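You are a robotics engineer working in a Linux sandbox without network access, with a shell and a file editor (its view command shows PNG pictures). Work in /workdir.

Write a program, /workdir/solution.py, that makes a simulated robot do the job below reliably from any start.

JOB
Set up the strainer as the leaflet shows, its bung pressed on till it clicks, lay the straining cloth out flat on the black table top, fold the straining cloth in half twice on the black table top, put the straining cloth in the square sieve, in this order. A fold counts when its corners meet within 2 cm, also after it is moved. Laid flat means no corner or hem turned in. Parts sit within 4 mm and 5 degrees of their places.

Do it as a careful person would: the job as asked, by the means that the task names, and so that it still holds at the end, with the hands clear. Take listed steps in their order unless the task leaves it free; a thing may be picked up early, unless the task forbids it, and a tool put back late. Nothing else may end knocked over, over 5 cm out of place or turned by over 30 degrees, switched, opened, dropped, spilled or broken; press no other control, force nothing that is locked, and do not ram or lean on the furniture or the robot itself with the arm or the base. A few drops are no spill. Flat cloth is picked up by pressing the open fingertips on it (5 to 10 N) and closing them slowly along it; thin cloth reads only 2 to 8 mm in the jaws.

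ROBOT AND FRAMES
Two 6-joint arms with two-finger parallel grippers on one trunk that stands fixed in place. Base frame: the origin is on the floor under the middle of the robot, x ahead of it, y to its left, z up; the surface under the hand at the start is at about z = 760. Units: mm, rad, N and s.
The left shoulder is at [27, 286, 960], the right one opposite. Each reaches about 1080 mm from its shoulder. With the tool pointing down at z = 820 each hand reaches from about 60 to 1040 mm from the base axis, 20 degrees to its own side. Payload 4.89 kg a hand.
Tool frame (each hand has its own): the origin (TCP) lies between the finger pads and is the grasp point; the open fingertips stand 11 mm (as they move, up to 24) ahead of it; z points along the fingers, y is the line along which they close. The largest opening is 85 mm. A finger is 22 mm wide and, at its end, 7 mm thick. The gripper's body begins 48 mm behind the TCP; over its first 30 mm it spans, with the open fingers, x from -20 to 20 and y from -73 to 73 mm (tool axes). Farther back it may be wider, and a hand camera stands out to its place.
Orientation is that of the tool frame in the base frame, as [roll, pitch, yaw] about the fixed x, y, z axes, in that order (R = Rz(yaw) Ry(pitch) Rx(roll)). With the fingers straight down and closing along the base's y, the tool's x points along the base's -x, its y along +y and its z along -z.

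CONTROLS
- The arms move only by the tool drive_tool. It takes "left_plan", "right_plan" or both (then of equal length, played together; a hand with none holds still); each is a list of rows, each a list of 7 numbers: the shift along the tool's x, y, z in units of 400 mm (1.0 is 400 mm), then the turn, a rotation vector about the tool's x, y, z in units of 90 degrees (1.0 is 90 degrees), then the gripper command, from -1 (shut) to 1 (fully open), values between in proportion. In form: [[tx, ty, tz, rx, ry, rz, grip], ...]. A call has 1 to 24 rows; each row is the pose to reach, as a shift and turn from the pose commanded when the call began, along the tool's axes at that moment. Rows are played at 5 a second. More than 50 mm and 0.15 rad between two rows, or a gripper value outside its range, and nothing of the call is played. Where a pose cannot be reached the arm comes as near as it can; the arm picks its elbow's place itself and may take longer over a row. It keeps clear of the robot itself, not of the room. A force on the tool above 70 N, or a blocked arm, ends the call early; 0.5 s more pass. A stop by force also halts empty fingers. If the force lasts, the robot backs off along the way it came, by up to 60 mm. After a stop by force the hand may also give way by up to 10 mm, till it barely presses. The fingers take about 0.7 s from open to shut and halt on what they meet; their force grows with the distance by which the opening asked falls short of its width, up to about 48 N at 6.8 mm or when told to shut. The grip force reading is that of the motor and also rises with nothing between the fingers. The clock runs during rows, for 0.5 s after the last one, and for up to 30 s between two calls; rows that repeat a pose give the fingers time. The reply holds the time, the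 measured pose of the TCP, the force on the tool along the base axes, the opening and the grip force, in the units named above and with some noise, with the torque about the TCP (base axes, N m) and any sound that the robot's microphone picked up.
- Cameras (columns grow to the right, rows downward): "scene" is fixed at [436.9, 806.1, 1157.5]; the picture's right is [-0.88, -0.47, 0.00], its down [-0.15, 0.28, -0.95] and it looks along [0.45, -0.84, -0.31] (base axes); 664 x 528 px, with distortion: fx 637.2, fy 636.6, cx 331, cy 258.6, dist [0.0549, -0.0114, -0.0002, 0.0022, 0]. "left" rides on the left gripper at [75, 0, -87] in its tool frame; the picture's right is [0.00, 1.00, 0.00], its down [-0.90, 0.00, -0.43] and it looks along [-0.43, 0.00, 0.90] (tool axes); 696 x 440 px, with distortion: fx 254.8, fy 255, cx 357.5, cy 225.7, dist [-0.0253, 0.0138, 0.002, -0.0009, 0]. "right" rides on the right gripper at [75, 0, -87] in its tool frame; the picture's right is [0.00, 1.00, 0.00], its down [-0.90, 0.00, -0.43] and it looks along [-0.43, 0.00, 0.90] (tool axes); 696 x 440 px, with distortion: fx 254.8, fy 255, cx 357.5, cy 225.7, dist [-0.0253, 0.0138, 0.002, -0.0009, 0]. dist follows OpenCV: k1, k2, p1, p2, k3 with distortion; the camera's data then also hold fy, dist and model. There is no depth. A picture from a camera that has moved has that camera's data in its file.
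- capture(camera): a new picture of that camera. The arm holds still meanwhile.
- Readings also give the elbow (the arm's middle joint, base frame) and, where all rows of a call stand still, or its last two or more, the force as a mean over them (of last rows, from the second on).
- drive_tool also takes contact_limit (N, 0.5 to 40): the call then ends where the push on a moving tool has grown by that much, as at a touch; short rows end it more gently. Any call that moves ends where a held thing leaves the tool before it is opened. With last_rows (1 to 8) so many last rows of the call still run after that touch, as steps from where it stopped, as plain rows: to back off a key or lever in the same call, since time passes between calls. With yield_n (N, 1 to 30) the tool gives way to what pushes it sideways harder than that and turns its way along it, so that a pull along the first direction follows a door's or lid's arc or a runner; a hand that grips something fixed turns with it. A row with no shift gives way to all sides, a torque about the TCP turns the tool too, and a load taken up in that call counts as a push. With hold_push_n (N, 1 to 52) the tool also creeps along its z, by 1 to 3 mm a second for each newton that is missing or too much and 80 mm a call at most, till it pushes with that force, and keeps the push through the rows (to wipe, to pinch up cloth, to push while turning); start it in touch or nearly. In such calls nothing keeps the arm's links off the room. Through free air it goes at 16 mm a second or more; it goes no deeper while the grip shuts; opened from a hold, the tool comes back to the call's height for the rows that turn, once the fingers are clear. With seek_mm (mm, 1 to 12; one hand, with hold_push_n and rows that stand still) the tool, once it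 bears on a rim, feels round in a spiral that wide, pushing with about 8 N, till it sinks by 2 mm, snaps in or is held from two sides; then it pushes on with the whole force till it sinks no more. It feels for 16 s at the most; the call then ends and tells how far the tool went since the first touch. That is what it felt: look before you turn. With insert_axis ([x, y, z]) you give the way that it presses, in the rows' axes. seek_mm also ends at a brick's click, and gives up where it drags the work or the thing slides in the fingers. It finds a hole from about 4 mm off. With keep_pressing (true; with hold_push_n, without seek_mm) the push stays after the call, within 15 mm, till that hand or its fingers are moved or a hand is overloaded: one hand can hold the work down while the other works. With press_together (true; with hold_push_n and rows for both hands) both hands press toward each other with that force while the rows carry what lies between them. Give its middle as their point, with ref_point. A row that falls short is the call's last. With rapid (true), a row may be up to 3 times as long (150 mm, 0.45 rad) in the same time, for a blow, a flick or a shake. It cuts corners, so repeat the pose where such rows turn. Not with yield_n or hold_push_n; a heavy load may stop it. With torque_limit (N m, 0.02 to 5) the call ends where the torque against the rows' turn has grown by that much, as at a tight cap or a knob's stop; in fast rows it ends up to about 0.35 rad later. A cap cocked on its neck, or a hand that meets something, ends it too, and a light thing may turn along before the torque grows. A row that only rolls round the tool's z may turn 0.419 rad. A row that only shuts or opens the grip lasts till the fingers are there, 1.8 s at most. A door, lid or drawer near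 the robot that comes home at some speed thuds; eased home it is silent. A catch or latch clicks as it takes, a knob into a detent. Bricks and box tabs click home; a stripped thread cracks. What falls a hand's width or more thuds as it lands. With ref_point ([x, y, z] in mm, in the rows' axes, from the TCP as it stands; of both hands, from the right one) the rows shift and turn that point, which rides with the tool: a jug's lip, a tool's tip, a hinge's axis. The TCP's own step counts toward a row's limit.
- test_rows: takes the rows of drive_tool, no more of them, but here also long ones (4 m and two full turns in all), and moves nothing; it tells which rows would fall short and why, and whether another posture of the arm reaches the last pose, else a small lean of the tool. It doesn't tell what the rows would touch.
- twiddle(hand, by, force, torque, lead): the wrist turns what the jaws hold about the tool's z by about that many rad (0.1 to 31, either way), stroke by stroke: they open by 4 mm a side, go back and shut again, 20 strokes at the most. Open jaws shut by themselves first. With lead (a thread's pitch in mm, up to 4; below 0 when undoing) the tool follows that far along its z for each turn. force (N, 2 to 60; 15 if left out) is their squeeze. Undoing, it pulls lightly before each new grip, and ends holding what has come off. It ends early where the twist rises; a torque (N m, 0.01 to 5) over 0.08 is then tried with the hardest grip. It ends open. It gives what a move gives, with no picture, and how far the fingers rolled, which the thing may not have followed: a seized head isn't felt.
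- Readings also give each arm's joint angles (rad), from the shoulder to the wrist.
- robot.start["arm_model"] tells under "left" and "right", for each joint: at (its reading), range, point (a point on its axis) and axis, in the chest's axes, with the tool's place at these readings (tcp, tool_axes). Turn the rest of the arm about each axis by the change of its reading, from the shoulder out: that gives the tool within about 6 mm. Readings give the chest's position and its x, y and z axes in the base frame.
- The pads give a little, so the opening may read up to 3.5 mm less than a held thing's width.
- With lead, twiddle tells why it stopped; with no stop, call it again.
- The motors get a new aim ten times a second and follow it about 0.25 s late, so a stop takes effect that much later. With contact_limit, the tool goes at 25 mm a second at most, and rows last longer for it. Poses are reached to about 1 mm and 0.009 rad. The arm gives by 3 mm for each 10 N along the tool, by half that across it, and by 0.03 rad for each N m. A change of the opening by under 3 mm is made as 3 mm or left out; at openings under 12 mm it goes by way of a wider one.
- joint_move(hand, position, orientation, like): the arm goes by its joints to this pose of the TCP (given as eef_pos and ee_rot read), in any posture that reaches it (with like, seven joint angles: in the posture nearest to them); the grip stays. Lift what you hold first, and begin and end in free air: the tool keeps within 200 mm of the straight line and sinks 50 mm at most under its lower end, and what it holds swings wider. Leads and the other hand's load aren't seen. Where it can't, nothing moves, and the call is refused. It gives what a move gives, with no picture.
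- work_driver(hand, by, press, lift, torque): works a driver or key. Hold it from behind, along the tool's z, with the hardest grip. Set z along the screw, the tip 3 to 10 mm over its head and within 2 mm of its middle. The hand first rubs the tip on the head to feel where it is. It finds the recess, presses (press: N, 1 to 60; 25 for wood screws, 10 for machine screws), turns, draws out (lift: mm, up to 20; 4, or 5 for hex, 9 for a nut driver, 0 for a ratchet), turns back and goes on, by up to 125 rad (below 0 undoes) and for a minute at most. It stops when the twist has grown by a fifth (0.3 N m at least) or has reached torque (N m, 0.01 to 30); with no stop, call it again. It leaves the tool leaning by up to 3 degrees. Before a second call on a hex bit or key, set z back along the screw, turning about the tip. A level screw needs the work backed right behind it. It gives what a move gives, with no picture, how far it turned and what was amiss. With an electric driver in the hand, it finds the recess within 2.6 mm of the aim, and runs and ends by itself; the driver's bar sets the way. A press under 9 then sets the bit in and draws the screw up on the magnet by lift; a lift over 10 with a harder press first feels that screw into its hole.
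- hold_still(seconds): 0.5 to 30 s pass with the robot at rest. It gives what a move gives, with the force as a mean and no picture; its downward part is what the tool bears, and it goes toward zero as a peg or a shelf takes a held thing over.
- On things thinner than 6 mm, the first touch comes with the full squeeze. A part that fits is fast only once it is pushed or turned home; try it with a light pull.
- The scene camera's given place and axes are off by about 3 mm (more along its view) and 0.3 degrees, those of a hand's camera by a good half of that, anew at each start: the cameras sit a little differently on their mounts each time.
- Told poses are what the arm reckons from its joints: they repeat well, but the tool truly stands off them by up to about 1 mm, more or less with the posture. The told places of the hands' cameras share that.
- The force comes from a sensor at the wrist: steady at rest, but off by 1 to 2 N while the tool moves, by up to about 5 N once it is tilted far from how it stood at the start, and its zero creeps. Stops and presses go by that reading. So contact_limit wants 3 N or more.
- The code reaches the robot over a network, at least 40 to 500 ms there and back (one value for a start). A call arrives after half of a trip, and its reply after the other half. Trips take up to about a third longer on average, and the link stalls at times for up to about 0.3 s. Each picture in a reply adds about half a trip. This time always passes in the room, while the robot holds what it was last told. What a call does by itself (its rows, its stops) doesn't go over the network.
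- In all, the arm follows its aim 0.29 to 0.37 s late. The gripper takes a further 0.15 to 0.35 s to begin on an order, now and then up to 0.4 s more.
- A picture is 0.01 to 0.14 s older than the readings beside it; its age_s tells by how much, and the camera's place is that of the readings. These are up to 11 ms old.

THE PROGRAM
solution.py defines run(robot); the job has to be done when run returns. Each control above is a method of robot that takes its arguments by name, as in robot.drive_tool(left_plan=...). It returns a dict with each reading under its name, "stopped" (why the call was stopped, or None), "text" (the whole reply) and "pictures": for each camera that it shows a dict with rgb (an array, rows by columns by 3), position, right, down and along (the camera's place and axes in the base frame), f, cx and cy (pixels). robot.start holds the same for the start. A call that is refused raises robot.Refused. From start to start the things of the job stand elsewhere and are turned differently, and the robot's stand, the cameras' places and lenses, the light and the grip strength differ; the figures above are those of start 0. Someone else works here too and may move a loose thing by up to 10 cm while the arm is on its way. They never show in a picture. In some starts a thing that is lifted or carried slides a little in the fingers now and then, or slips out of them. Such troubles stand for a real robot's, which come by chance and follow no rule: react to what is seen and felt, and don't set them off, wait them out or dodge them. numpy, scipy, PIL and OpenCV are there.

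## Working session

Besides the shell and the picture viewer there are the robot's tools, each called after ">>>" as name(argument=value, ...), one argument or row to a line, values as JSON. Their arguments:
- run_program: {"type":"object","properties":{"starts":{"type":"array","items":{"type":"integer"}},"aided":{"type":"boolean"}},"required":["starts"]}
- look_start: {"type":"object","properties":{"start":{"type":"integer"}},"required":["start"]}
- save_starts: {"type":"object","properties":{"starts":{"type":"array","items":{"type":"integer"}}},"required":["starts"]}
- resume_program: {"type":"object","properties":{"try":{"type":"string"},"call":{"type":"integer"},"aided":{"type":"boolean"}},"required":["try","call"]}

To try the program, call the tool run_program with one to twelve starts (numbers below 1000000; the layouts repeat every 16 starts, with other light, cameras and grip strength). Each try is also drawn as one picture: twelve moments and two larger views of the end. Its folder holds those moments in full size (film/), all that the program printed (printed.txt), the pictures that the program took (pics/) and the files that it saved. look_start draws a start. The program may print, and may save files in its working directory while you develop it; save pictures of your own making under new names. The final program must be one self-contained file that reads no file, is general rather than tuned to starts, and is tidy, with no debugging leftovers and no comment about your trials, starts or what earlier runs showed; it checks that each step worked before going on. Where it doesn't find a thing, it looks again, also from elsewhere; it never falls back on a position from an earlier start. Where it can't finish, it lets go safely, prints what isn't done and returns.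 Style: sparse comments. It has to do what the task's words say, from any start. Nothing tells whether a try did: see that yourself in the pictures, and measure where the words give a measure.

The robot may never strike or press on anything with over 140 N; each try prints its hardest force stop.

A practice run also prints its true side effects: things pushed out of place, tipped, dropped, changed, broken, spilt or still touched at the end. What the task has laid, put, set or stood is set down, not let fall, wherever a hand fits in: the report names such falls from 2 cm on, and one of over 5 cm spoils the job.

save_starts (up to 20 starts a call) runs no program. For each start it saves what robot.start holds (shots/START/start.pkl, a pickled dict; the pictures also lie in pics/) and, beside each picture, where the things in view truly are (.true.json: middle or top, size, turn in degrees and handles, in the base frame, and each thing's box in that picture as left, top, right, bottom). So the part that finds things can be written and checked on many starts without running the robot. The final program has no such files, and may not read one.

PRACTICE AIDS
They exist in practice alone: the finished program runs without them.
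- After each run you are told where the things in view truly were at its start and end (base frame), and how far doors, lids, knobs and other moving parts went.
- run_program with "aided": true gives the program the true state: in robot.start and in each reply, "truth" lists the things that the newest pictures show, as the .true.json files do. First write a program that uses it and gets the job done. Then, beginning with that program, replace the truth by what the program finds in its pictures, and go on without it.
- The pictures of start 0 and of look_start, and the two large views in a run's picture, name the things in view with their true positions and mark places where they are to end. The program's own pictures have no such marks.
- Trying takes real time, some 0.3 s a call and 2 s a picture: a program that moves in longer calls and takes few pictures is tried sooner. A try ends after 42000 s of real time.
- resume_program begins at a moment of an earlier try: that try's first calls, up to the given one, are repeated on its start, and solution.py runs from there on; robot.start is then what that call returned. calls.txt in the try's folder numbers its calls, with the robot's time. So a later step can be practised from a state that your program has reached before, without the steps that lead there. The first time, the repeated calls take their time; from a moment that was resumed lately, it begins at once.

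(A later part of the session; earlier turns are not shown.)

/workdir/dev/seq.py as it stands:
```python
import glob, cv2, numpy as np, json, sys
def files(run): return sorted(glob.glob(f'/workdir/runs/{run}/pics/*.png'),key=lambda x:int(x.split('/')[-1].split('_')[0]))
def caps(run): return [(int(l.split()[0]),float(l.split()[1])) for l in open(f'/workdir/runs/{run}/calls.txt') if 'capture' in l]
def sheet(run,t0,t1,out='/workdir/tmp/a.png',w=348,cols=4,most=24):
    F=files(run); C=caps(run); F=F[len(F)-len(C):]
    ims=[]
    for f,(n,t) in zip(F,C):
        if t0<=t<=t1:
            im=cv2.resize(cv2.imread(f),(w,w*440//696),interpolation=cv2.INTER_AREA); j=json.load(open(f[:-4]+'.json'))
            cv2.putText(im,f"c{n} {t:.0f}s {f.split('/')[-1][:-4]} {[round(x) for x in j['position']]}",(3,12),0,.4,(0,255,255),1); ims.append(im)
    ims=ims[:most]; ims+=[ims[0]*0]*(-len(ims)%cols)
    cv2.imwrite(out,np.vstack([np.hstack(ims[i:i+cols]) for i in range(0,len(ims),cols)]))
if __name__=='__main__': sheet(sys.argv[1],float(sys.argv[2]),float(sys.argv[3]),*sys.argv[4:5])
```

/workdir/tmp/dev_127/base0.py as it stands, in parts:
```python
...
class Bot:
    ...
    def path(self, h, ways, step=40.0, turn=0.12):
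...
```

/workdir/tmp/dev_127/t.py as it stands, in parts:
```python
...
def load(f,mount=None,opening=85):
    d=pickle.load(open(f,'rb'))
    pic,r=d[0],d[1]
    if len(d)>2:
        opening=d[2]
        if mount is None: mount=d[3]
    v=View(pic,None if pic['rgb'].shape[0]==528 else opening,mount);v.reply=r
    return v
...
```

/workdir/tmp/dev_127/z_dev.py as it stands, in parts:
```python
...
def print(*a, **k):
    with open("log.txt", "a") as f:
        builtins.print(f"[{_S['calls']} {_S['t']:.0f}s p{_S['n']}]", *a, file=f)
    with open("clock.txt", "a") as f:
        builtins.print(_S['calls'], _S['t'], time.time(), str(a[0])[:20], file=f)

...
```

View /workdir/tmp/a.png

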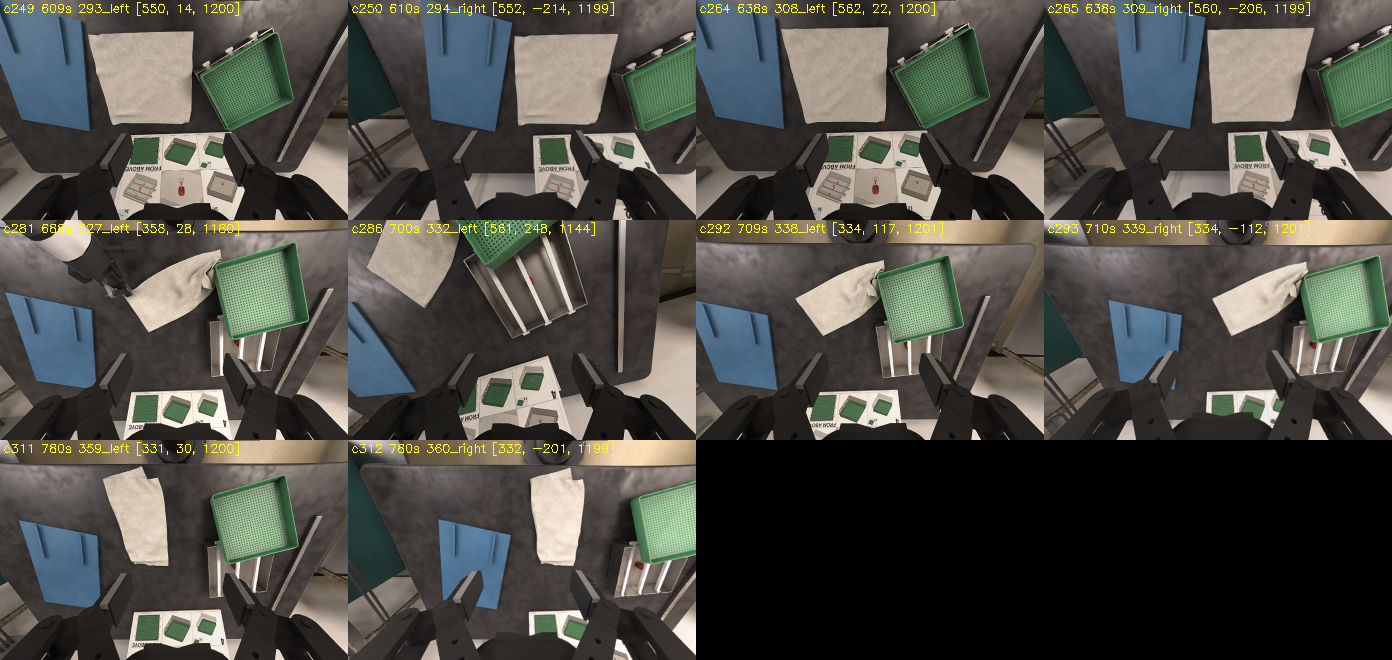

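View /workdir/tmp/b.png

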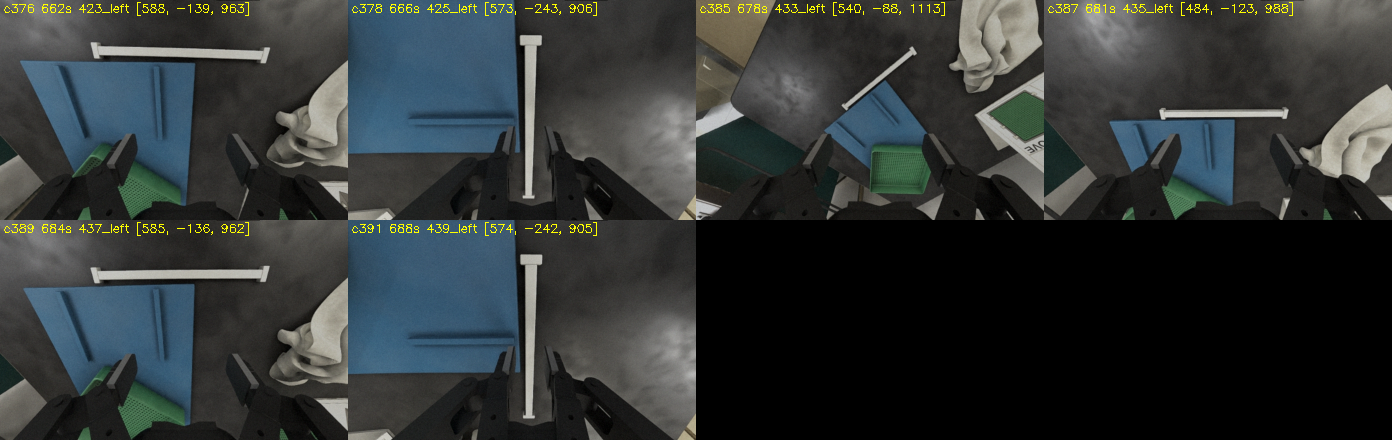

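View /workdir/runs/129_start1018/film.png

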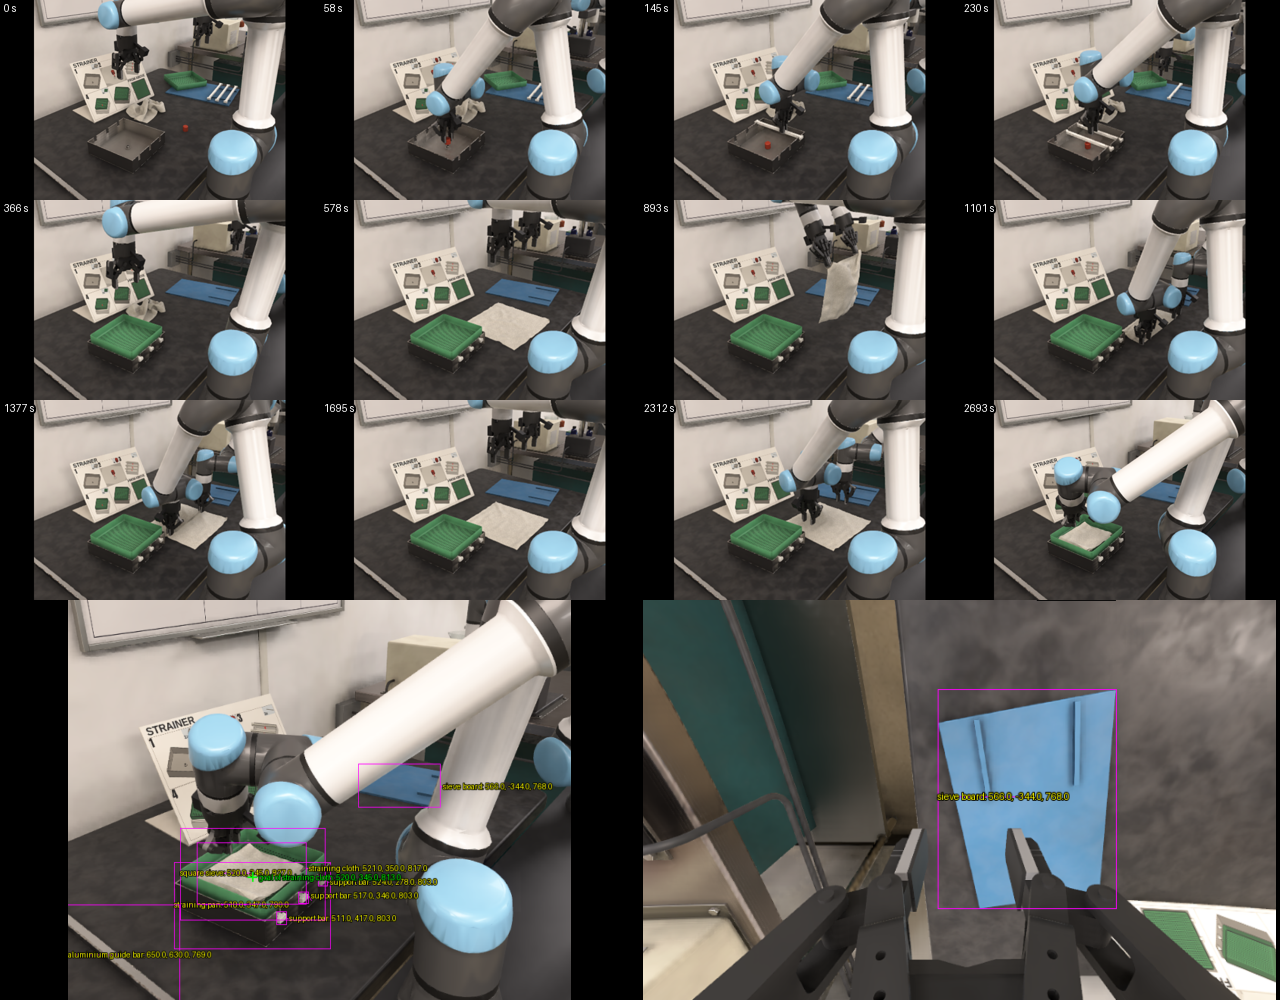

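```bash
cd /workdir; tail -75 runs/129_start1018/calls.txt | awk '{printf "%s:%s%s ", $1,$2,substr($4,1,1)}'; echo; echo; awk '{printf "%s:%s%s ", $1,$2,substr($4,1,1)}' runs/129_start1019/calls.txt | grep -o -E "([0-9]+:[0-9.]+[a-z] ){12}[0-9]+:[0-9.]+h [0-9]+:[0-9.]+d [0-9]+:[0-9.]+d [0-9]+:[0-9.]+h ([0-9]+:[0-9.]+[a-z] ){14}"; python3 - <<'E'
import pickle,glob,numpy as np
d=pickle.load(open(sorted(glob.glob('/workdir/shots/*/start.pkl'))[0],'rb'))
m=d['arm_model']['left']
for k,v in m.items(): print(k,np.round(v,2).tolist())
E
sed -n '/def azimuth/,/def play/p' dev/e_arms.py; python3 dev/seq.py 129_start1018 2380 2700
```

```text
1045:2476.2h 1046:2482.1d 1047:2487.7d 1048:2489.8d 1049:2491.3d 1050:2495.4d 1051:2497.4d 1052:2500.2d 1053:2500.4c 1054:2500.9c 1055:2501.9t 1056:2505.8d 1057:2507.2d 1058:2509.2d 1059:2535.5d 1060:2536.6d 1061:2545.5d 1062:2547.5d 1063:2548.7d 1064:2550.4h 1065:2552.4d 1066:2554.2d 1067:2556.3d 1068:2559.2d 1069:2563.1d 1070:2563.4c 1071:2566.2d 1072:2566.6c 1073:2569.4d 1074:2572.2d 1075:2574.2d 1076:2579.9d 1077:2582.0d 1078:2584.5d 1079:2586.0d 1080:2586.3c 1081:2592.3d 1082:2596.2d 1083:2598.9d 1084:2603.1d 1085:2607.2d 1086:2609.7d 1087:2610.0c 1088:2612.9d 1089:2613.2c 1090:2617.6d 1091:2617.8c 1092:2618.2c 1093:2621.6d 1094:2622.9d 1095:2625.0d 1096:2630.7d 1097:2632.6d 1098:2637.5d 1099:2641.0d 1100:2641.3c 1101:2644.4d 1102:2648.6d 1103:2651.1d 1104:2654.2d 1105:2657.1d 1106:2658.8d 1107:2663.4d 1108:2669.1d 1109:2670.4d 1110:2672.2h 1111:2676.3d 1112:2682.1d 1113:2684.0d 1114:2686.3d 1115:2688.4d 1116:2689.8h 1117:2691.1h 1118:2692.2d 1119:2693.3d 

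at [0.24, 0.11, 0.0, 1.75, 1.86, 1.57, 0.24]
range [[-2.97, 2.97], [-1.66, 1.95], [0.0, 0.0], [0.03, 2.86], [-1.15, 4.76], [-2.97, 2.97], [-3.05, 3.05]]
point [[60.0, 420.0, 0.0], [27.1, 286.0, 0.0], [27.1, 286.0, 0.0], [103.6, 402.1, 422.4], [468.6, 312.6, 311.1], [438.4, 189.3, 311.1], [535.5, 165.5, 211.1]]
axis [[0.0, 0.0, -1.0], [0.24, 0.97, 0.0], [0.0, 0.0, 0.0], [0.24, 0.97, 0.0], [-0.24, -0.97, 0.0], [0.97, -0.24, 0.0], [-0.0, 0.0, 1.0]]
    def azimuth(self, hand, p, R):
        """The direction of the arm's plane."""
        wrist = p - 242 * R[:, 2] - self.base[hand]
        aside = np.arcsin(min(133 / max(norm(wrist[:2]), 1), 1))
        return bearing(wrist) + (aside if hand == "left" else -aside)

    def slack(self, hand, p, R):
        """How many mm, roughly, the pose lies within the arm's reach; below 0 if outside."""
        wrist = p - 242 * R[:, 2] - self.base[hand]
        azimuth = self.azimuth(hand, p, R)
        out, across = toward(azimuth), toward(azimuth + np.pi / 2)
        elbow_side = wrist - 100 * unit(np.cross(R[:, 2], across))
        span = np.hypot(elbow_side @ out, elbow_side[2])
        twist = abs(wrap(heading_of(R) - azimuth))
        shoulder = self.base[OTHER[hand]] - self.base[hand] + [37, 133 if hand == "left" else -133, 0]
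        trunk = min(norm(wrist[:2]) - BODY_CLEAR, norm((wrist - shoulder)[:2]) - 150, wrist[0] - 50)
        return min(803 - span, span - 200, trunk, 400 * (2.9 - twist))

    def balls(self, hand, p, R):
        """The hand, wrist and forearm as balls: x, y, z and radius."""
        azimuth = self.azimuth(hand, p, R)
        out, across = toward(azimuth), toward(azimuth + np.pi / 2)
        wrist = p - 242 * R[:, 2]
        link = wrist - 104 * unit(np.cross(R[:, 2], across))
        cuff = link + across * (135 if hand == "left" else -135)
        reach = cuff - self.base[hand]
        rise = np.arctan2(reach[2], reach @ out) + np.arccos(min((norm(reach) ** 2 + 26961) / (850 * norm(reach)), 1))
        elbow = self.base[hand] + 425 * (out * np.cos(rise) + UP * np.sin(rise))
        camera = p + R @ CAMERA_AT
        parts = [(p + R @ [0, 22, 0], p + R @ [0, -22, 0], 14), (p + R @ [0, 48, -55], p + R @ [0, -48, -55], 26),
                 (camera, camera, 24), (p - 95 * R[:, 2], wrist - 20 * R[:, 2], 43),
                 (wrist, link, LINK_RADIUS), (link, cuff, LINK_RADIUS), (cuff, elbow, LINK_RADIUS + 1)]
        return np.vstack([np.linspace(np.r_[a, r], np.r_[b, r], int(norm(b - a) / 25) + 2) for a, b, r in parts])

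    def gap(self, poses, leeway=0.0):
        """The least distance between the arms; a hand without a pose stays where it is. Between the two grippers the leeway is added."""
        a, b = (self.balls(h, *poses.get(h, (self.pos(h), self.rot(h)))[:2]) for h in HANDS)
        distances = np.linalg.norm(a[:, None, :3] - b[:, :3], axis=2) - a[:, None, 3] - b[:, 3]
        return float((distances + leeway * np.outer(a[:, 3] < LINK_RADIUS, b[:, 3] < LINK_RADIUS)).min())

    def least_gap(self, paths, leeway=0.0):
        return min(self.gap(dict(zip(paths, poses)), leeway) for poses in zip(*paths.values()))

    def clearance(self, p, R, points, heights):
        world = p + points @ R.T
        return float((world[:, 2] - self.table.grid.value(heights, world, TABLE)).min())

    def plans(self, paths):
        plans = {}
        for hand, path in paths.items():
            p0, R0, rotvec, rows = self.pos(hand), self.rot(hand), np.zeros(3), []
            for p, R, opening in path:
                short = Rotation.from_matrix(R0.T @ R).as_rotvec()
                rotvec = min((short, short - 2 * np.pi * unit(short)), key=lambda v, last=rotvec: norm(v - last))
                rows.append(np.r_[R0.T @ (p - p0) / 400, rotvec / (np.pi / 2), np.clip(opening / 42.5 - 1, -1, 1)].tolist())
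            plans[hand + "_plan"] = rows
        return plans

    def reaches(self, ways):
        """Whether the hands can go through these waypoints together."""
        paths = self.rows(ways, 40.0, 0.16)
        if self.least_gap(paths) < min(ARM_GAP - 6, self.gap({}) - 1):
            return False
        count = max(len(path) for path in paths.values())
        picks = np.unique(np.linspace(0, count - 1, 24).round().astype(int))
        try:
            reply = self.robot.test_rows(**self.plans({h: [path[k] for k in picks] for h, path in paths.items()}))
        except self.robot.Refused:
            return False
        return "fall short" not in reply["text"]

    def play(self, paths, **options):Traceback (most recent call last):
  File "<stdin>", line 4, in <module>
    return _wrapfunc(a, 'round', decimals=decimals, out=out)
    return _wrapit(obj, method, *args, **kwds)
    result = getattr(arr, method)(*args, **kwds)
numpy._core._exceptions._UFuncOutputCastingError: Cannot cast ufunc 'multiply' output from dtype('float64') to dtype('bool') with casting rule 'same_kind'
```

View /workdir/tmp/a.png

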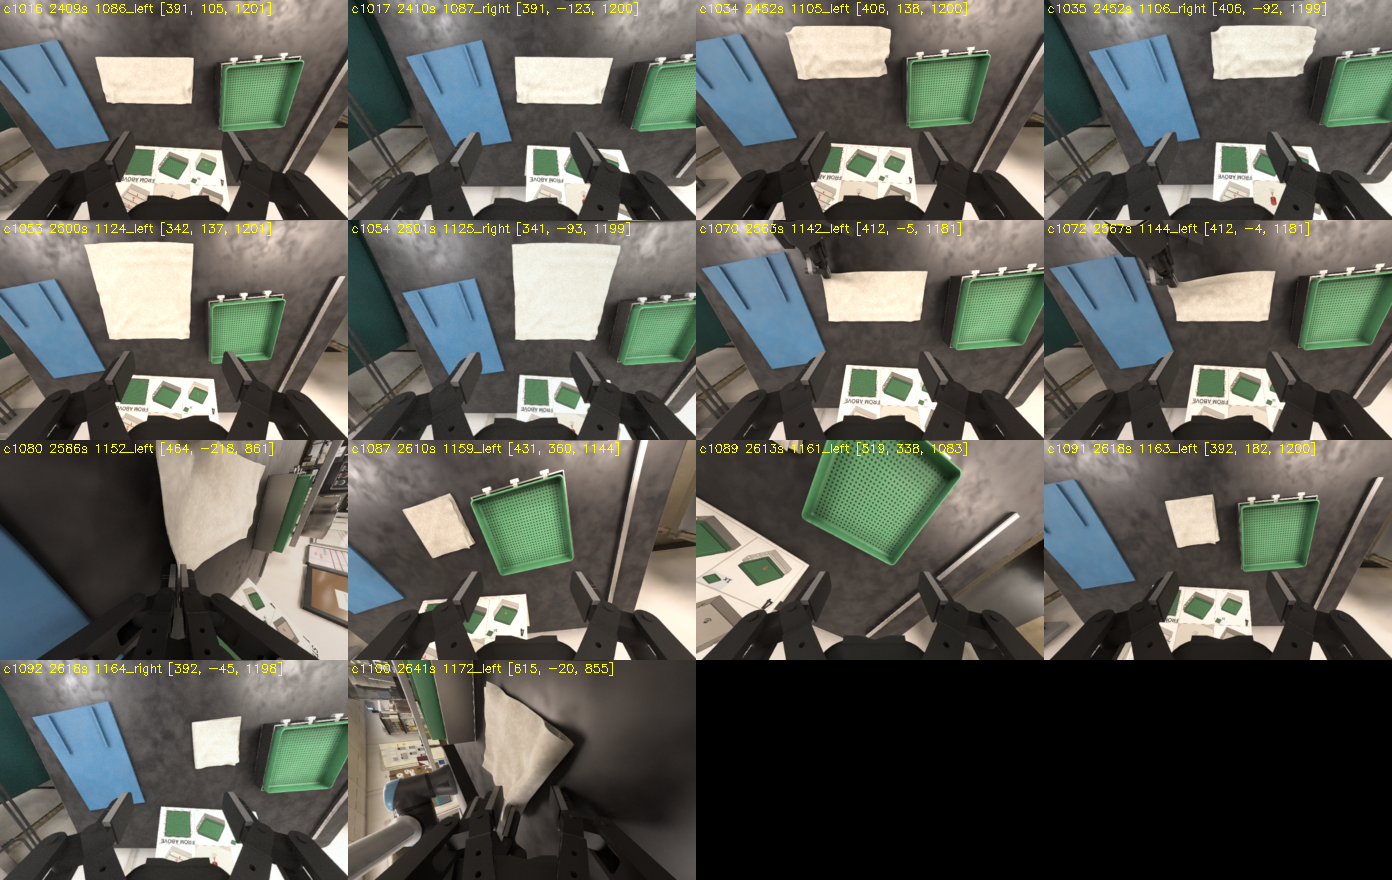

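```bash
cd /workdir; for s in 1018 1019; do awk 'BEGIN{p=0}{printf "%s%.0f ", substr($4,1,1), $2-p; p=$2; if(substr($4,1,1)=="t") printf "\n%s:%s ", $1,$2}' runs/129_start$s/calls.txt | grep -E "h[0-9]+ .*h[0-9]+ " | tail -4 | cut -c1-220; done; dev/py <<'E'
import sys; sys.path.insert(0,'.')
from seq import *
sheet('129_start1018',2215,2412,w=348,most=16)
E
cat tmp/k3.py; sed -n '/def kin_job/,/^def [a-z]/p' dev/t.py
```

```text
829:1951.1 d4 d1 d2 d12 d1 d8 d2 d1 h2 d2 d2 d2 d3 d4 c0 d3 c0 d3 d2 d2 d6 d2 d3 d1 d2 d2 h1 d2 h1 d1 d2 d2 d2 d2 d2 d4 c0 c0 t1 
921:2171.7 d4 d1 d2 d5 d1 d9 d2 d1 h2 d2 d2 d2 d3 d4 c0 d3 c0 d3 d2 d2 d6 d2 d3 d1 d2 d2 h1 d2 h1 d1 d2 d2 d2 d2 d2 d4 c0 c0 t1 
979:2308.1 d4 d2 d2 d21 d1 d8 d2 d1 h2 d2 d2 d2 d3 d4 c0 d3 c0 d3 d3 d2 d6 d2 d3 d1 d2 d2 h1 d1 h1 d1 d2 d2 d2 d2 d2 d4 c0 c0 t1 
1055:2501.9 d4 d1 d2 d26 d1 d9 d2 d1 h2 d2 d2 d2 d3 d4 c0 d3 c0 d3 d3 d2 d6 d2 d2 d2 c0 d6 d4 d3 d4 d4 d2 c0 d3 c0 d4 c0 c0 d3 d1 d2 d6 d2 d5 d4 c0 d3 d4 d2 d3 d3 d2 d5 d6 d1 h2 d4 d6 d2 d2 d2 h1 h1 d1 d1 
352:769.1 d4 d1 d2 d26 d1 d9 d2 d1 h2 d2 d2 d2 d3 d4 c0 d3 c0 d3 d2 d2 d6 d2 d2 d1 d2 d2 d2 h1 d2 h1 d1 d2 d2 d2 d2 d2 d4 c0 c0 t1 
411:926.1 d3 d1 d2 d5 d1 d3 d1 d2 d4 d2 h1 h1 d2 d2 d2 d3 c0 c0 t1 
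449:1015.0 d4 d1 d2 d11 d1 d8 d2 d1 h2 d2 d2 d2 d3 d4 c0 d3 c0 d3 d2 d2 d6 d2 d3 d1 d2 d2 d1 h1 d2 h1 d1 d2 d2 d2 d2 d2 d4 c0 c0 t1 
557:1251.2 d4 d1 d2 d20 d1 d8 d2 d1 h2 d2 d2 d2 d3 d4 c0 d3 c0 d3 d2 d4 d5 d3 d1 c0 d6 d4 d2 d4 d4 d3 c0 d3 c0 d4 c0 c0 d3 d1 d2 d6 d2 d5 d4 c0 d3 d4 d2 d3 d3 d2 d5 d4 h2 d4 d6 d2 d2 d2 d4 c0 
import sys
log=lambda *a:None
from scipy.spatial.distance import cdist
for L in range(16):
  for dy in (0,):
    job=kin_job(LAYOUTS[L]);arms=job.arms;job.span=266
    r=job.runways((312,312),80,np.pi+np.radians([0,8,-8,16,-16,25,-25]))[0]
    c=square(r.centre,bearing(r.way)+dy,312)
    def free():
        held=at(arms.tip("right"),TABLE)
        along, inward = -job.crease, np.cross(job.crease, UP)
        arms.look=lambda h:type("V",(),dict(grey=np.ones(3),sample=lambda s,*a:np.zeros(4)))()
        arms.inspect("left", job.cloth, 0.0, 420, 75)
        k=held+along*HEM_OUT-inward*GRIP_IN
        job.doubled_outline=lambda v:([k,k+inward*312],0)
        return k,k+inward*312
    job.free_corners=free
    job.is_bare=lambda *a:True
    out=[]
    def wrapf(name):
        f=getattr(job,name)
        def g(*a,**k):
            v=f(*a,**k); b={k[0]:v for k,v in bad(job).items()}
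            if b: out.append((name,b))
            return v
        setattr(job,name,g)
    for n in ('fold_once','release_crease','grip_corner','turn_over','grip_fold','put_in_sieve'): wrapf(n)
    try:
        job.fold_twice(c,np.zeros(4))
        job.two_layers=2;arms.look=lambda h:None
        arms.move_all({h: arms.route(h,*(arms.eye_pose(h,job.cloth+[0,s*115,0],0.0,440,95) or arms.home(h)),85.0) for h,s in zip(HANDS,(1,-1))});bad(job)
        cc=square(job.cloth,bearing(job.crease),156)
        job.put_in_sieve(cc)
    except Mishap as e: out.append(('FAIL',str(e)))
    print(L,dy,job.cloth[:2].round(),round(bearing(job.crease),2),out)
def kin_job(d):
    """A Job whose arms just go where they are told; job.worst keeps the least slack, gap and clearance."""
    r,job=fake_job(d);arms=job.arms;job.worst={};job.span=270
    job.table.things.pop('cloth',None)
    if hasattr(job,'mark_heads'): job.mark_heads()
    def put(h,p,R,w):
        arms.now=dict(arms.now);arms.now[h+'_eef_pos']=list(p);arms.now[h+'_ee_rot']=list(Rotation.from_matrix(R).as_euler('xyz'))
        arms.now[h+'_gripper_width']=max(w,4.0);arms.asked[h]=w;arms.now[h+'_grasp_force']=40
    def note(k,v):
        import inspect
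        fn=[f.function for f in inspect.stack() if f.function in ('reach_for','hang_pair','lay','fold','scoop','carry_in','smooth','unpinch','press','withdraw','draw_out','see_cloth','touch')]
        key=(k,fn[0] if fn else '?');job.worst[key]=min(job.worst.get(key,1e9),v)
    def play(paths,**o):
        H=job.table.heights(('cloth','board'));H[H<=TABLE]-=50;n=max(map(len,paths.values()));w=dict(slack=1e9,gap=1e9,clear=1e9);hit=False
        for k in range(n):
            for h,path in paths.items():
                p,R,op=path[min(k,len(path)-1)];put(h,p,R,op)
                w['slack']=min(w['slack'],arms.slack(h,p,R));w['clear']=min(w['clear'],arms.clearance(p,R,gripper_points(op),H))
            w['gap']=min(w['gap'],arms.gap({},15))
            if o.get('contact_limit')==3.5 and norm(arms.tip('left')-arms.tip('right'))>job.span: hit=True;break
            if o.get('contact_limit')==4 and min(arms.clearance(arms.pos(h),arms.rot(h),gripper_points(arms.asked[h]),H*0+TABLE) for h in paths)<0: hit=True;break
        for k,v in w.items(): note(k,v)
        return hit
    arms.play=play;arms.rest=lambda *a:None
    for h in HANDS: put(h,*arms.home(h),85.0)
    return job
def bad(job):
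```

View /workdir/tmp/a.png

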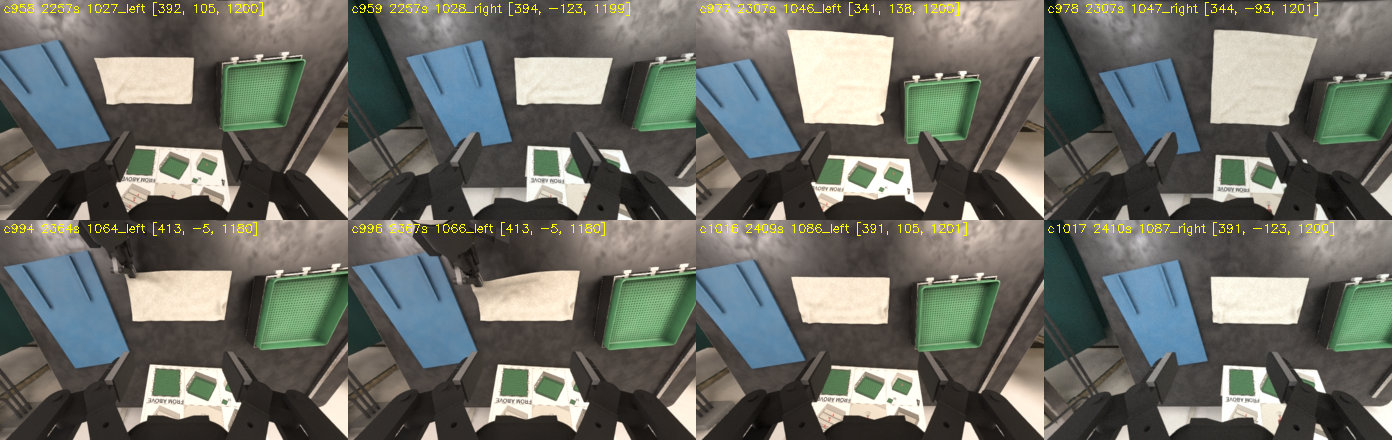

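```bash
cd /workdir; cat runs/12[67]_start*/log.txt runs/115_start*/log.txt | grep "out of reach" | sed -E 's/^\[[^]]*\] +>> //; s/[0-9]+(\.[0-9]+)? (mm|rad)/N/g; s/rows? [0-9, ]+(to [0-9]+)?//g' | cut -c1-200 | sort | uniq -c | sort -rn | head; sed -n '/    def best_pose/,/    def set_down/p' dev/f_strainer.py; sed -n '/    def take_bar/,/    def [a-z_]*(self/p' dev/f_strainer.py; grep -n "    def " dev/f_strainer.py | awk '{printf "%s%s ", $1,$3}'
```

```text
      8 right hand out of reach, approached as far as the arm can: (: the arm would meet the other arm; short by N and N)
      4 left hand out of reach, approached as far as the arm can: (: joint 3 at its end (1 is at the shoulder); short by N and N)
      3 left hand out of reach, approached as far as the arm can: (: the arm would meet the other arm; short by N and N)
      1 right hand out of reach, approached as far as the arm can: (: joint 3 at its end (1 is at the shoulder); short by N and N)
    def best_pose(self, hand, options, opening, without):
        """Of (position, rotation, merit) the best one that the hand reaches without touching anything else."""
        arms, points = self.arms, gripper_points(opening)
        maps = [self.table.heights(without, margin) for margin in (0, 6, 15)]
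        best = None
        for p, R, merit, *rest in options:
            slack = min(arms.slack(hand, p, R), arms.slack(hand, p + UP * 110, R))
            clear = [arms.clearance(p, R, points, heights) > -1.5 for heights in maps]
            score = merit + min(slack, 40) / 40 + 3 * clear[0] + sum(clear)
            hard = arms.clearance(p, R, points, self.table.heights(without + ("cloth",))) if not clear[0] else 0
            if slack > 0 and hard > -1.5 and (best is None or score > best[0]):
                best = score, p, R, *rest
        return None if best is None else best[1:]

    def grasp(self, hand, p, R, opening, shut, widths, still_there=None):
        """Goes down to p with the fingers open, shuts them, and checks that they hold something of that width."""
        arms = self.arms
        arms.travel(hand, p + UP * 32, R, opening)
        if still_there and not still_there(arms.look(hand)):
            raise Mishap("it has been moved")
        touched = arms.move(hand, p, R, step=5.0, contact_limit=6)
        if touched and arms.pos(hand)[2] > p[2] + 6:
            arms.move(hand, p + UP * 50)
            raise Mishap("the fingers met something on the way down")
        if touched:
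            arms.move(hand, arms.pos(hand) + UP * 0.8)
        arms.jaws(hand, shut)
        if not widths[0] < arms.width(hand) < widths[1]:
            arms.jaws(hand, opening)
            arms.move(hand, p + UP * 50)
            raise Mishap("the fingers didn't get hold of it")

    def let_go(self, hand, opening, rise=45.0):
        arms = self.arms
        arms.jaws(hand, opening)
        arms.load[hand] = np.zeros((0, 3))
        arms.move(hand, arms.pos(hand) - arms.rot(hand)[:, 2] * rise, step=20.0)

    def set_down(self, hand, p, R, opening):
    def take_bar(self, hand, pose, flat):
        """The held bar's middle and axes in the tool's frame, and whether that grip will do for the notches."""
        grip = (self.best_pose(hand, self.bar_grips(pose), 28, ("board", "pan"))
                or self.best_pose(hand, self.bar_grips(pose), 20, ("board", "pan", "bars")))
        if grip is None:
            self.misses.append(pose)
            raise Mishap("no way to reach the bar")
        p, R, frame, neat = grip
        if flat:
            self.grasp(hand, p, R, 28, 0, (7, 13), lambda view: self.bar_fit(view, pose)[1] > 0.5)
        else:
            self.grasp(hand, p + R[:, 2] * 3, R, 32, 0, (7, 17))
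        centre = self.arms.rot(hand).T @ (pose[:3] - self.arms.pos(hand)) * [1, 0, 1]
        self.arms.load[hand] = centre + box_corners(np.linspace(-121, 121, 13), (-10, 10), (-6, 5)) @ frame.T
        self.arms.move(hand, self.arms.pos(hand) + UP * 30, step=15.0)
        return centre, frame, neat and flat

    def bar_fit(self, view, pose):
7:__init__(self, 13:overview(self, 22:survey(self): 38:note_loose_things(self, 47:set_pan(self, 53:mark_sieve(self, 56:pan_point(self, 59:calibrate_on_pan(self): 78:search_for_pan(self): 83:recheck_pan(self, 94:best_pose(self, 108:grasp(self, 126:let_go(self, 132:set_down(self, 139:free_spot(self, 157:recover(self): 185:persist(self, 206:__init__(self, 211:look_round(self): 216:nearer_hand(self, 221:measure_bung(self, 241:take_bung(self, 261:put_bung_down(self, 273:turn_bung(self, 288:press_bung(self, 318:clicked(self): 321:push_bung_home(self, 338:fit_bung_step(self): 371:seat(self, 374:loose_bars(self, 382:find_bar(self): 402:missed(self, 405:measure_bar(self, 420:starts(): 443:note_bars(self, 450:calibrate_on_bar(self, 463:bar_grips(self, 474:take_bar(self, 491:bar_fit(self, 504:bar_in_hand(self, 515:insert_bar(self, 519:tool_pose(flip): 524:ease(flip): 551:seated_bars(self): 567:fit_bars_step(self): 595:measure_sieve(self, 614:recheck_covered_pan(self): 627:sieve_grips(self, 635:take_sieve(self, 650:still_there(view): 663:sieve_target(self, 680:insert_sieve(self, 691:lower(nudge): 707:fit_sieve_step(self): 733:do_bung(self): 738:do_bars(self): 742:do_sieve(self): 
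```

```bash
cd /workdir; for d in runs/115_start* runs/126_start* runs/127_start*; do grep -E "STATE (shut|fold1)|slants" $d/log.txt | sed -E 's/^\[[^]]*\] //; s/, /,/g; s/\],\[\[.*//' | tr '\n' ' ' | sed "s|^|${d#runs/} |; s/STATE //g" | cut -c1-420; echo; done | grep -v "^$" | head -40; sed -n '/    def bar_grips/,/    def take_bar/p;/    def fit_bars_step/,/    def sieve_grips/p;/    def fit_sieve_step/,$p' dev/f_strainer.py
```

```text
115_start111 fold1 ([(1.5,[355,245,7]),(1.5,[489,11,7]) slants 0.8 0.7 shut [17.05 15.04 12.46  8.2 ] 195.26851 ([(2.0,[590,68,23]),(1.5,[491,16,27]) fold1 ([(1.5,[377,255,7]),(1.5,[470,-2,7]) slants 0.8 0.55 shut [16.48 16.89 19.29 15.48] 197.89159 ([(2.0,[576,39,23]),(1.5,[473,2,27]) 
115_start39 fold1 ([(2.1,[319,152,9]),(2.1,[366,-111,10]) slants 0.8 0.7 shut [13.8  14.58 13.06 15.86] 220.20076 ([(2.1,[476,-94,23]),(2.1,[370,-108,28]) fold1 ([(2.1,[328,149,10]),(2.1,[423,-112,10]) slants 0.8 0.7 shut [13.7  11.32 11.66 12.32] 203.55945 ([(2.1,[528,-70,22]),(2.1,[425,-107,27]) 
115_start48 fold1 ([(2.0,[437,199,10]),(2.0,[437,-77,10]) fold1 ([(2.0,[437,194,10]),(2.0,[437,-72,10]) fold1 ([(2.0,[438,197,10]),(2.0,[438,-74,11]) fold1 ([(2.0,[438,199,10]),(2.0,[438,-77,9]) fold1 ([(2.0,[439,196,10]),(2.0,[437,-74,10]) fold1 ([(2.4,[438,198,11]),(2.0,[438,-76,10]) 
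115_start58 fold1 ([(2.1,[395,136,10]),(2.1,[349,-130,10]) slants 0.8 0.7 
115_start66 fold1 ([(1.9,[326,132,10]),(1.6,[419,-126,10]) slants 0.8 0.7 shut [14.67 13.85 17.16 12.24] 194.10486 ([(1.9,[528,-87,23]),(1.6,[422,-122,27]) 
126_start113 fold1 ([(2.1,[434,233,9]),(1.5,[526,-22,11]) slants 0.8 0.7 shut ([(2.1,[633,18,23]),(1.5,[529,-17,27]) 
126_start115 fold1 ([(2.1,[437,199,10]),(2.1,[437,-76,10]) slants 0.8 0.7 shut ([(2.1,[552,-72,22]),(2.1,[441,-74,27]) 
126_start116 fold1 ([(1.7,[409,191,10]),(1.9,[455,-73,10]) slants 0.8 0.7 shut ([(1.9,[567,-55,23]),(1.9,[459,-69,27]) fold1 ([(2.4,[409,194,10]),(1.9,[456,-75,10]) slants 0.8 0.7 shut ([(1.9,[568,-56,22]),(1.9,[460,-72,27]) 
126_start117 fold1 ([(1.4,[438,200,10]),(2.2,[437,-78,10]) slants 0.8 0.7 shut ([(2.2,[552,-74,22]),(2.2,[441,-75,27]) 
126_start118 fold1 ([(2.4,[413,237,10]),(1.9,[506,-19,11]) slants 0.8 0.7 shut ([(1.9,[610,21,23]),(1.9,[510,-16,27]) 
126_start121 fold1 ([(1.4,[420,171,10]),(2.2,[419,-98,10]) slants 0.8 0.7 shut ([(2.2,[529,-100,22]),(2.2,[423,-95,27]) 
126_start39 fold1 ([(2.1,[328,149,10]),(2.3,[422,-112,11]) slants 0.8 0.7 shut ([(2.1,[530,-73,22]),(2.3,[426,-107,27]) 
126_start40 fold1 ([(2.0,[355,178,11]),(2.0,[496,-66,10]) slants 0.6 0.55 shut ([(2.0,[591,-6,21]),(2.0,[499,-61,28]) fold1 ([(2.0,[356,176,11]),(2.0,[494,-63,11]) slants 0.6 0.55 shut ([(2.0,[593,-5,21]),(2.0,[497,-59,27]) 
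126_start48 fold1 ([(2.0,[437,197,10]),(2.0,[438,-75,10]) slants 0.8 0.7 shut ([(2.0,[552,-72,22]),(2.0,[443,-72,27]) fold1 ([(2.0,[437,197,10]),(2.4,[438,-74,11]) slants 0.8 0.7 shut ([(2.0,[551,-76,23]),(2.4,[443,-72,27]) 
126_start58 fold1 ([(1.8,[423,132,10]),(2.1,[422,-137,10]) slants 0.8 0.7 shut ([(2.1,[540,-126,22]),(2.1,[427,-134,27]) 
127_start128 fold1 ([(1.7,[437,199,10]),(2.0,[438,-76,10]) slants 0.8 0.7 shut ([(2.0,[550,-72,23]),(2.0,[441,-73,27]) 
127_start129 fold1 ([(2.0,[454,242,11]),(2.0,[502,-28,10]) slants 0.8 0.7 shut ([(2.0,[614,-4,22]),(2.0,[504,-25,28]) 
127_start132 fold1 ([(2.0,[473,221,10]),(1.7,[474,-51,10]) slants 0.8 0.7 shut ([(2.0,[584,-53,22]),(1.7,[478,-49,28]) 
127_start135 fold1 ([(2.2,[320,153,10]),(1.5,[413,-104,10]) slants 0.8 0.7 shut ([(1.9,[518,-67,22]),(1.5,[416,-100,26]) 
127_start137 fold1 ([(2.5,[420,174,10]),(2.1,[419,-100,10]) slants 0.8 0.7 shut ([(1.5,[527,-94,22]),(2.1,[423,-97,27]) slants 0.8 0.7 shut ([(1.5,[528,-92,23]),(2.1,[427,-94,28]) slants 0.8 0.7 shut ([(1.5,[532,-93,22]),(2.1,[431,-91,27]) 
127_start139 fold1 ([(1.6,[390,167,10]),(2.1,[438,-103,10]) slants 0.8 0.7 shut ([(2.1,[550,-80,22]),(2.1,[442,-99,27]) 
127_start140 fold1 ([(2.3,[445,232,10]),(2.1,[492,-35,10]) slants 0.8 0.7 shut ([(2.1,[599,-13,22]),(2.1,[497,-31,27]) 
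127_start141 fold1 ([(1.5,[420,173,10]),(1.5,[420,-99,10]) slants 0.8 0.7 shut ([(2.0,[534,-96,23]),(1.5,[424,-96,27]) 
127_start143 fold1 ([(1.6,[382,221,8]),(2.1,[516,-12,9]) slants 0.8 0.7 shut ([(2.1,[610,47,22]),(2.1,[518,-6,27]) 
    def bar_grips(self, pose):
        """Tool poses on a bar: best a little off its middle, so that the camera sees the nearer head."""
        for flip in (0, np.pi):
            frame = bar_frame(pose) @ turn(UP * flip)
            for lean, roll in ((0, 0), (0.15, 0), (0, 0.35), (0, -0.35)):
                R = frame @ down(0, lean, roll)
                z = tip_length(BAR_WIDTH) * np.cos(lean) + 11 * np.sin(lean) - BAR_HEIGHT / 2 + 1.2 + 14 * abs(roll)
                for x in (30, 55, 85):
                    p = pose[:3] + frame @ [-x - z * np.tan(lean), -z * np.tan(roll), z]
                    yield p, R, -0.06 * x - 4 * lean - 15 * abs(roll), down(0, lean).T, x < 60 and roll == 0

    def take_bar(self, hand, pose, flat):
    def fit_bars_step(self):
        arms = self.arms
        if len(self.filled) == 3:
            self.filled = self.seated_bars()
            return len(self.filled) == 3
        near, self.sighting = self.find_bar() if self.sighting is None else self.sighting, None
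        if near is None:
            return False
        hand = self.nearer_hand(near, 800)
        self.lead = near
        centre, frame, neat = self.take_bar(hand, *self.measure_bar(hand, near))
        if hand == "left" and neat:
            notch = min(set(range(3)) - self.filled)
            self.insert_bar(notch, centre, frame)
            self.filled.add(notch)
            self.lead = None
            return False
        side = np.sign(wrap(bearing(arms.rot(hand) @ frame[:, 0])))
        spot, yaw = self.free_spot(np.array([BAR_LENGTH, 70]), side * np.radians([90, 70, 110, 45, 20]))
        # Let go aslant, a bar that may be on its side comes to lie flat.
        R = turn(UP * yaw) @ turn([0 if neat else -0.7 * side, 0, 0]) @ frame.T
        self.set_down(hand, at(spot, TABLE + (BAR_HEIGHT / 2 if neat else 16)) - R @ centre, R, 28 if neat else 19)
        self.sighting = np.r_[spot, TABLE + BAR_HEIGHT / 2, yaw, 0]
        self.note_bars([self.sighting])
        return False

    # ------------------------------------------------------------ sieve

    def measure_sieve(self, hand, near):
        arms = self.arms
        radial = bearing(near[:3] - arms.base[hand])
        views = [arms.inspect(hand, near[:3], radial, 300, 90)]
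        found = search_sieve(views, self.table.grid)
        if found is None:
            raise Mishap("the sieve isn't where it was")
        pixel = views[0].project(found[:3] - UP * 12)
        starts = [np.r_[views[0].on_plane(pixel, z - 18) + UP * 18, found[3:]] for z in (near[2], TABLE + 40, TABLE + 62, TABLE + 85)]
        views.append(arms.inspect(hand, starts[0][:3], radial + 0.8, 240, 10))
        images, spread = [greenness(v) for v in views], [20, 20, 15, 0.2, 0.1, 0.1]
        pose, _, share = max((fit_outline(views, images, sieve_outline, start, spread, 2, (16, 8, 4, 2.5)) for start in [near] + starts),
                             key=lambda fit: fit[2])
        log("sieve", pose, share)
        if share < 0.6:
            raise Mishap("the sieve can't be made out")
        self.mark_sieve(pose)
        return pose

    def recheck_covered_pan(self):
        """With the sieve in it, two of the pan's walls show from over the corner between them."""
        corner = min(square(self.pan, self.pan[2], PAN_SIDE + 30), key=lambda q: norm(q - self.arms.base["left"][:2]))
        _S["tag"] = "covered"
        view = self.arms.inspect("left", at(corner, TABLE + PAN_HEIGHT), bearing(self.pan[:2] - corner), 260, 0)
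        points, outward = pan_outline(self.pan)
        shown = ((view.pos - points) * outward).sum(1) > -40
        pose, _, share = fit_outline([view], [whiteness(view)], lambda pose, _: [part[shown] for part in pan_outline(pose)],
                                     self.pan, [4, 4, 0.03], 2, (6, 4, 2.5, 2))
        log("covered", pose, pose - self.pan, share)
        if share > 0.6:
            self.set_pan(pose)

    def sieve_grips(self, pose):
    def fit_sieve_step(self):
        if self.sighting is None:
            self.sighting = search_sieve(self.look_round(), self.table.grid)
            if self.sighting is None:
                return False
        near, self.sighting = self.sighting, None
        hand = self.nearer_hand(near, 800)
        pose = self.measure_sieve(hand, near)
        place = self.pan_point(z=NOTCH_FLOOR + BAR_HEIGHT + SIEVE_HEIGHT)
        log("sieve off", pose[:3] - place, np.degrees(wrap(pose[3] - self.pan[2], np.pi / 2)))
        if norm(pose[:2] - place[:2]) < 3.0 and abs(pose[2] - place[2]) < 3.5 and norm(pose[4:6]) < 0.025:
            self.sieve = pose
            return True
        held = self.take_sieve(hand, pose)
        if held is None:
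            raise Mishap("no way to reach the sieve")
        if hand == "left":
            self.insert_sieve(*held)
            self.sighting = np.r_[place, self.pan[2], 0, 0]
        else:
            p, R, _ = self.sieve_target(hand, *held)
            self.set_down(hand, p, R, 30)
            self.sighting = np.r_[p + R @ held[0], self.relay[1], 0, 0]
        self.mark_sieve(self.sighting)
        return False

    def do_bung(self):
        self.persist("the survey", self.survey, 3)
        self.sighting = search_bung(self.first_views, self.table.grid)
        self.persist("the bung", self.fit_bung_step, 12)

    def do_bars(self):
        self.persist("the bars", self.fit_bars_step, 26)
        self.table.things.pop("bars", None)

    def do_sieve(self):
        self.sighting = search_sieve(self.first_views, self.table.grid)
        self.persist("the sieve", self.fit_sieve_step, 14)
```

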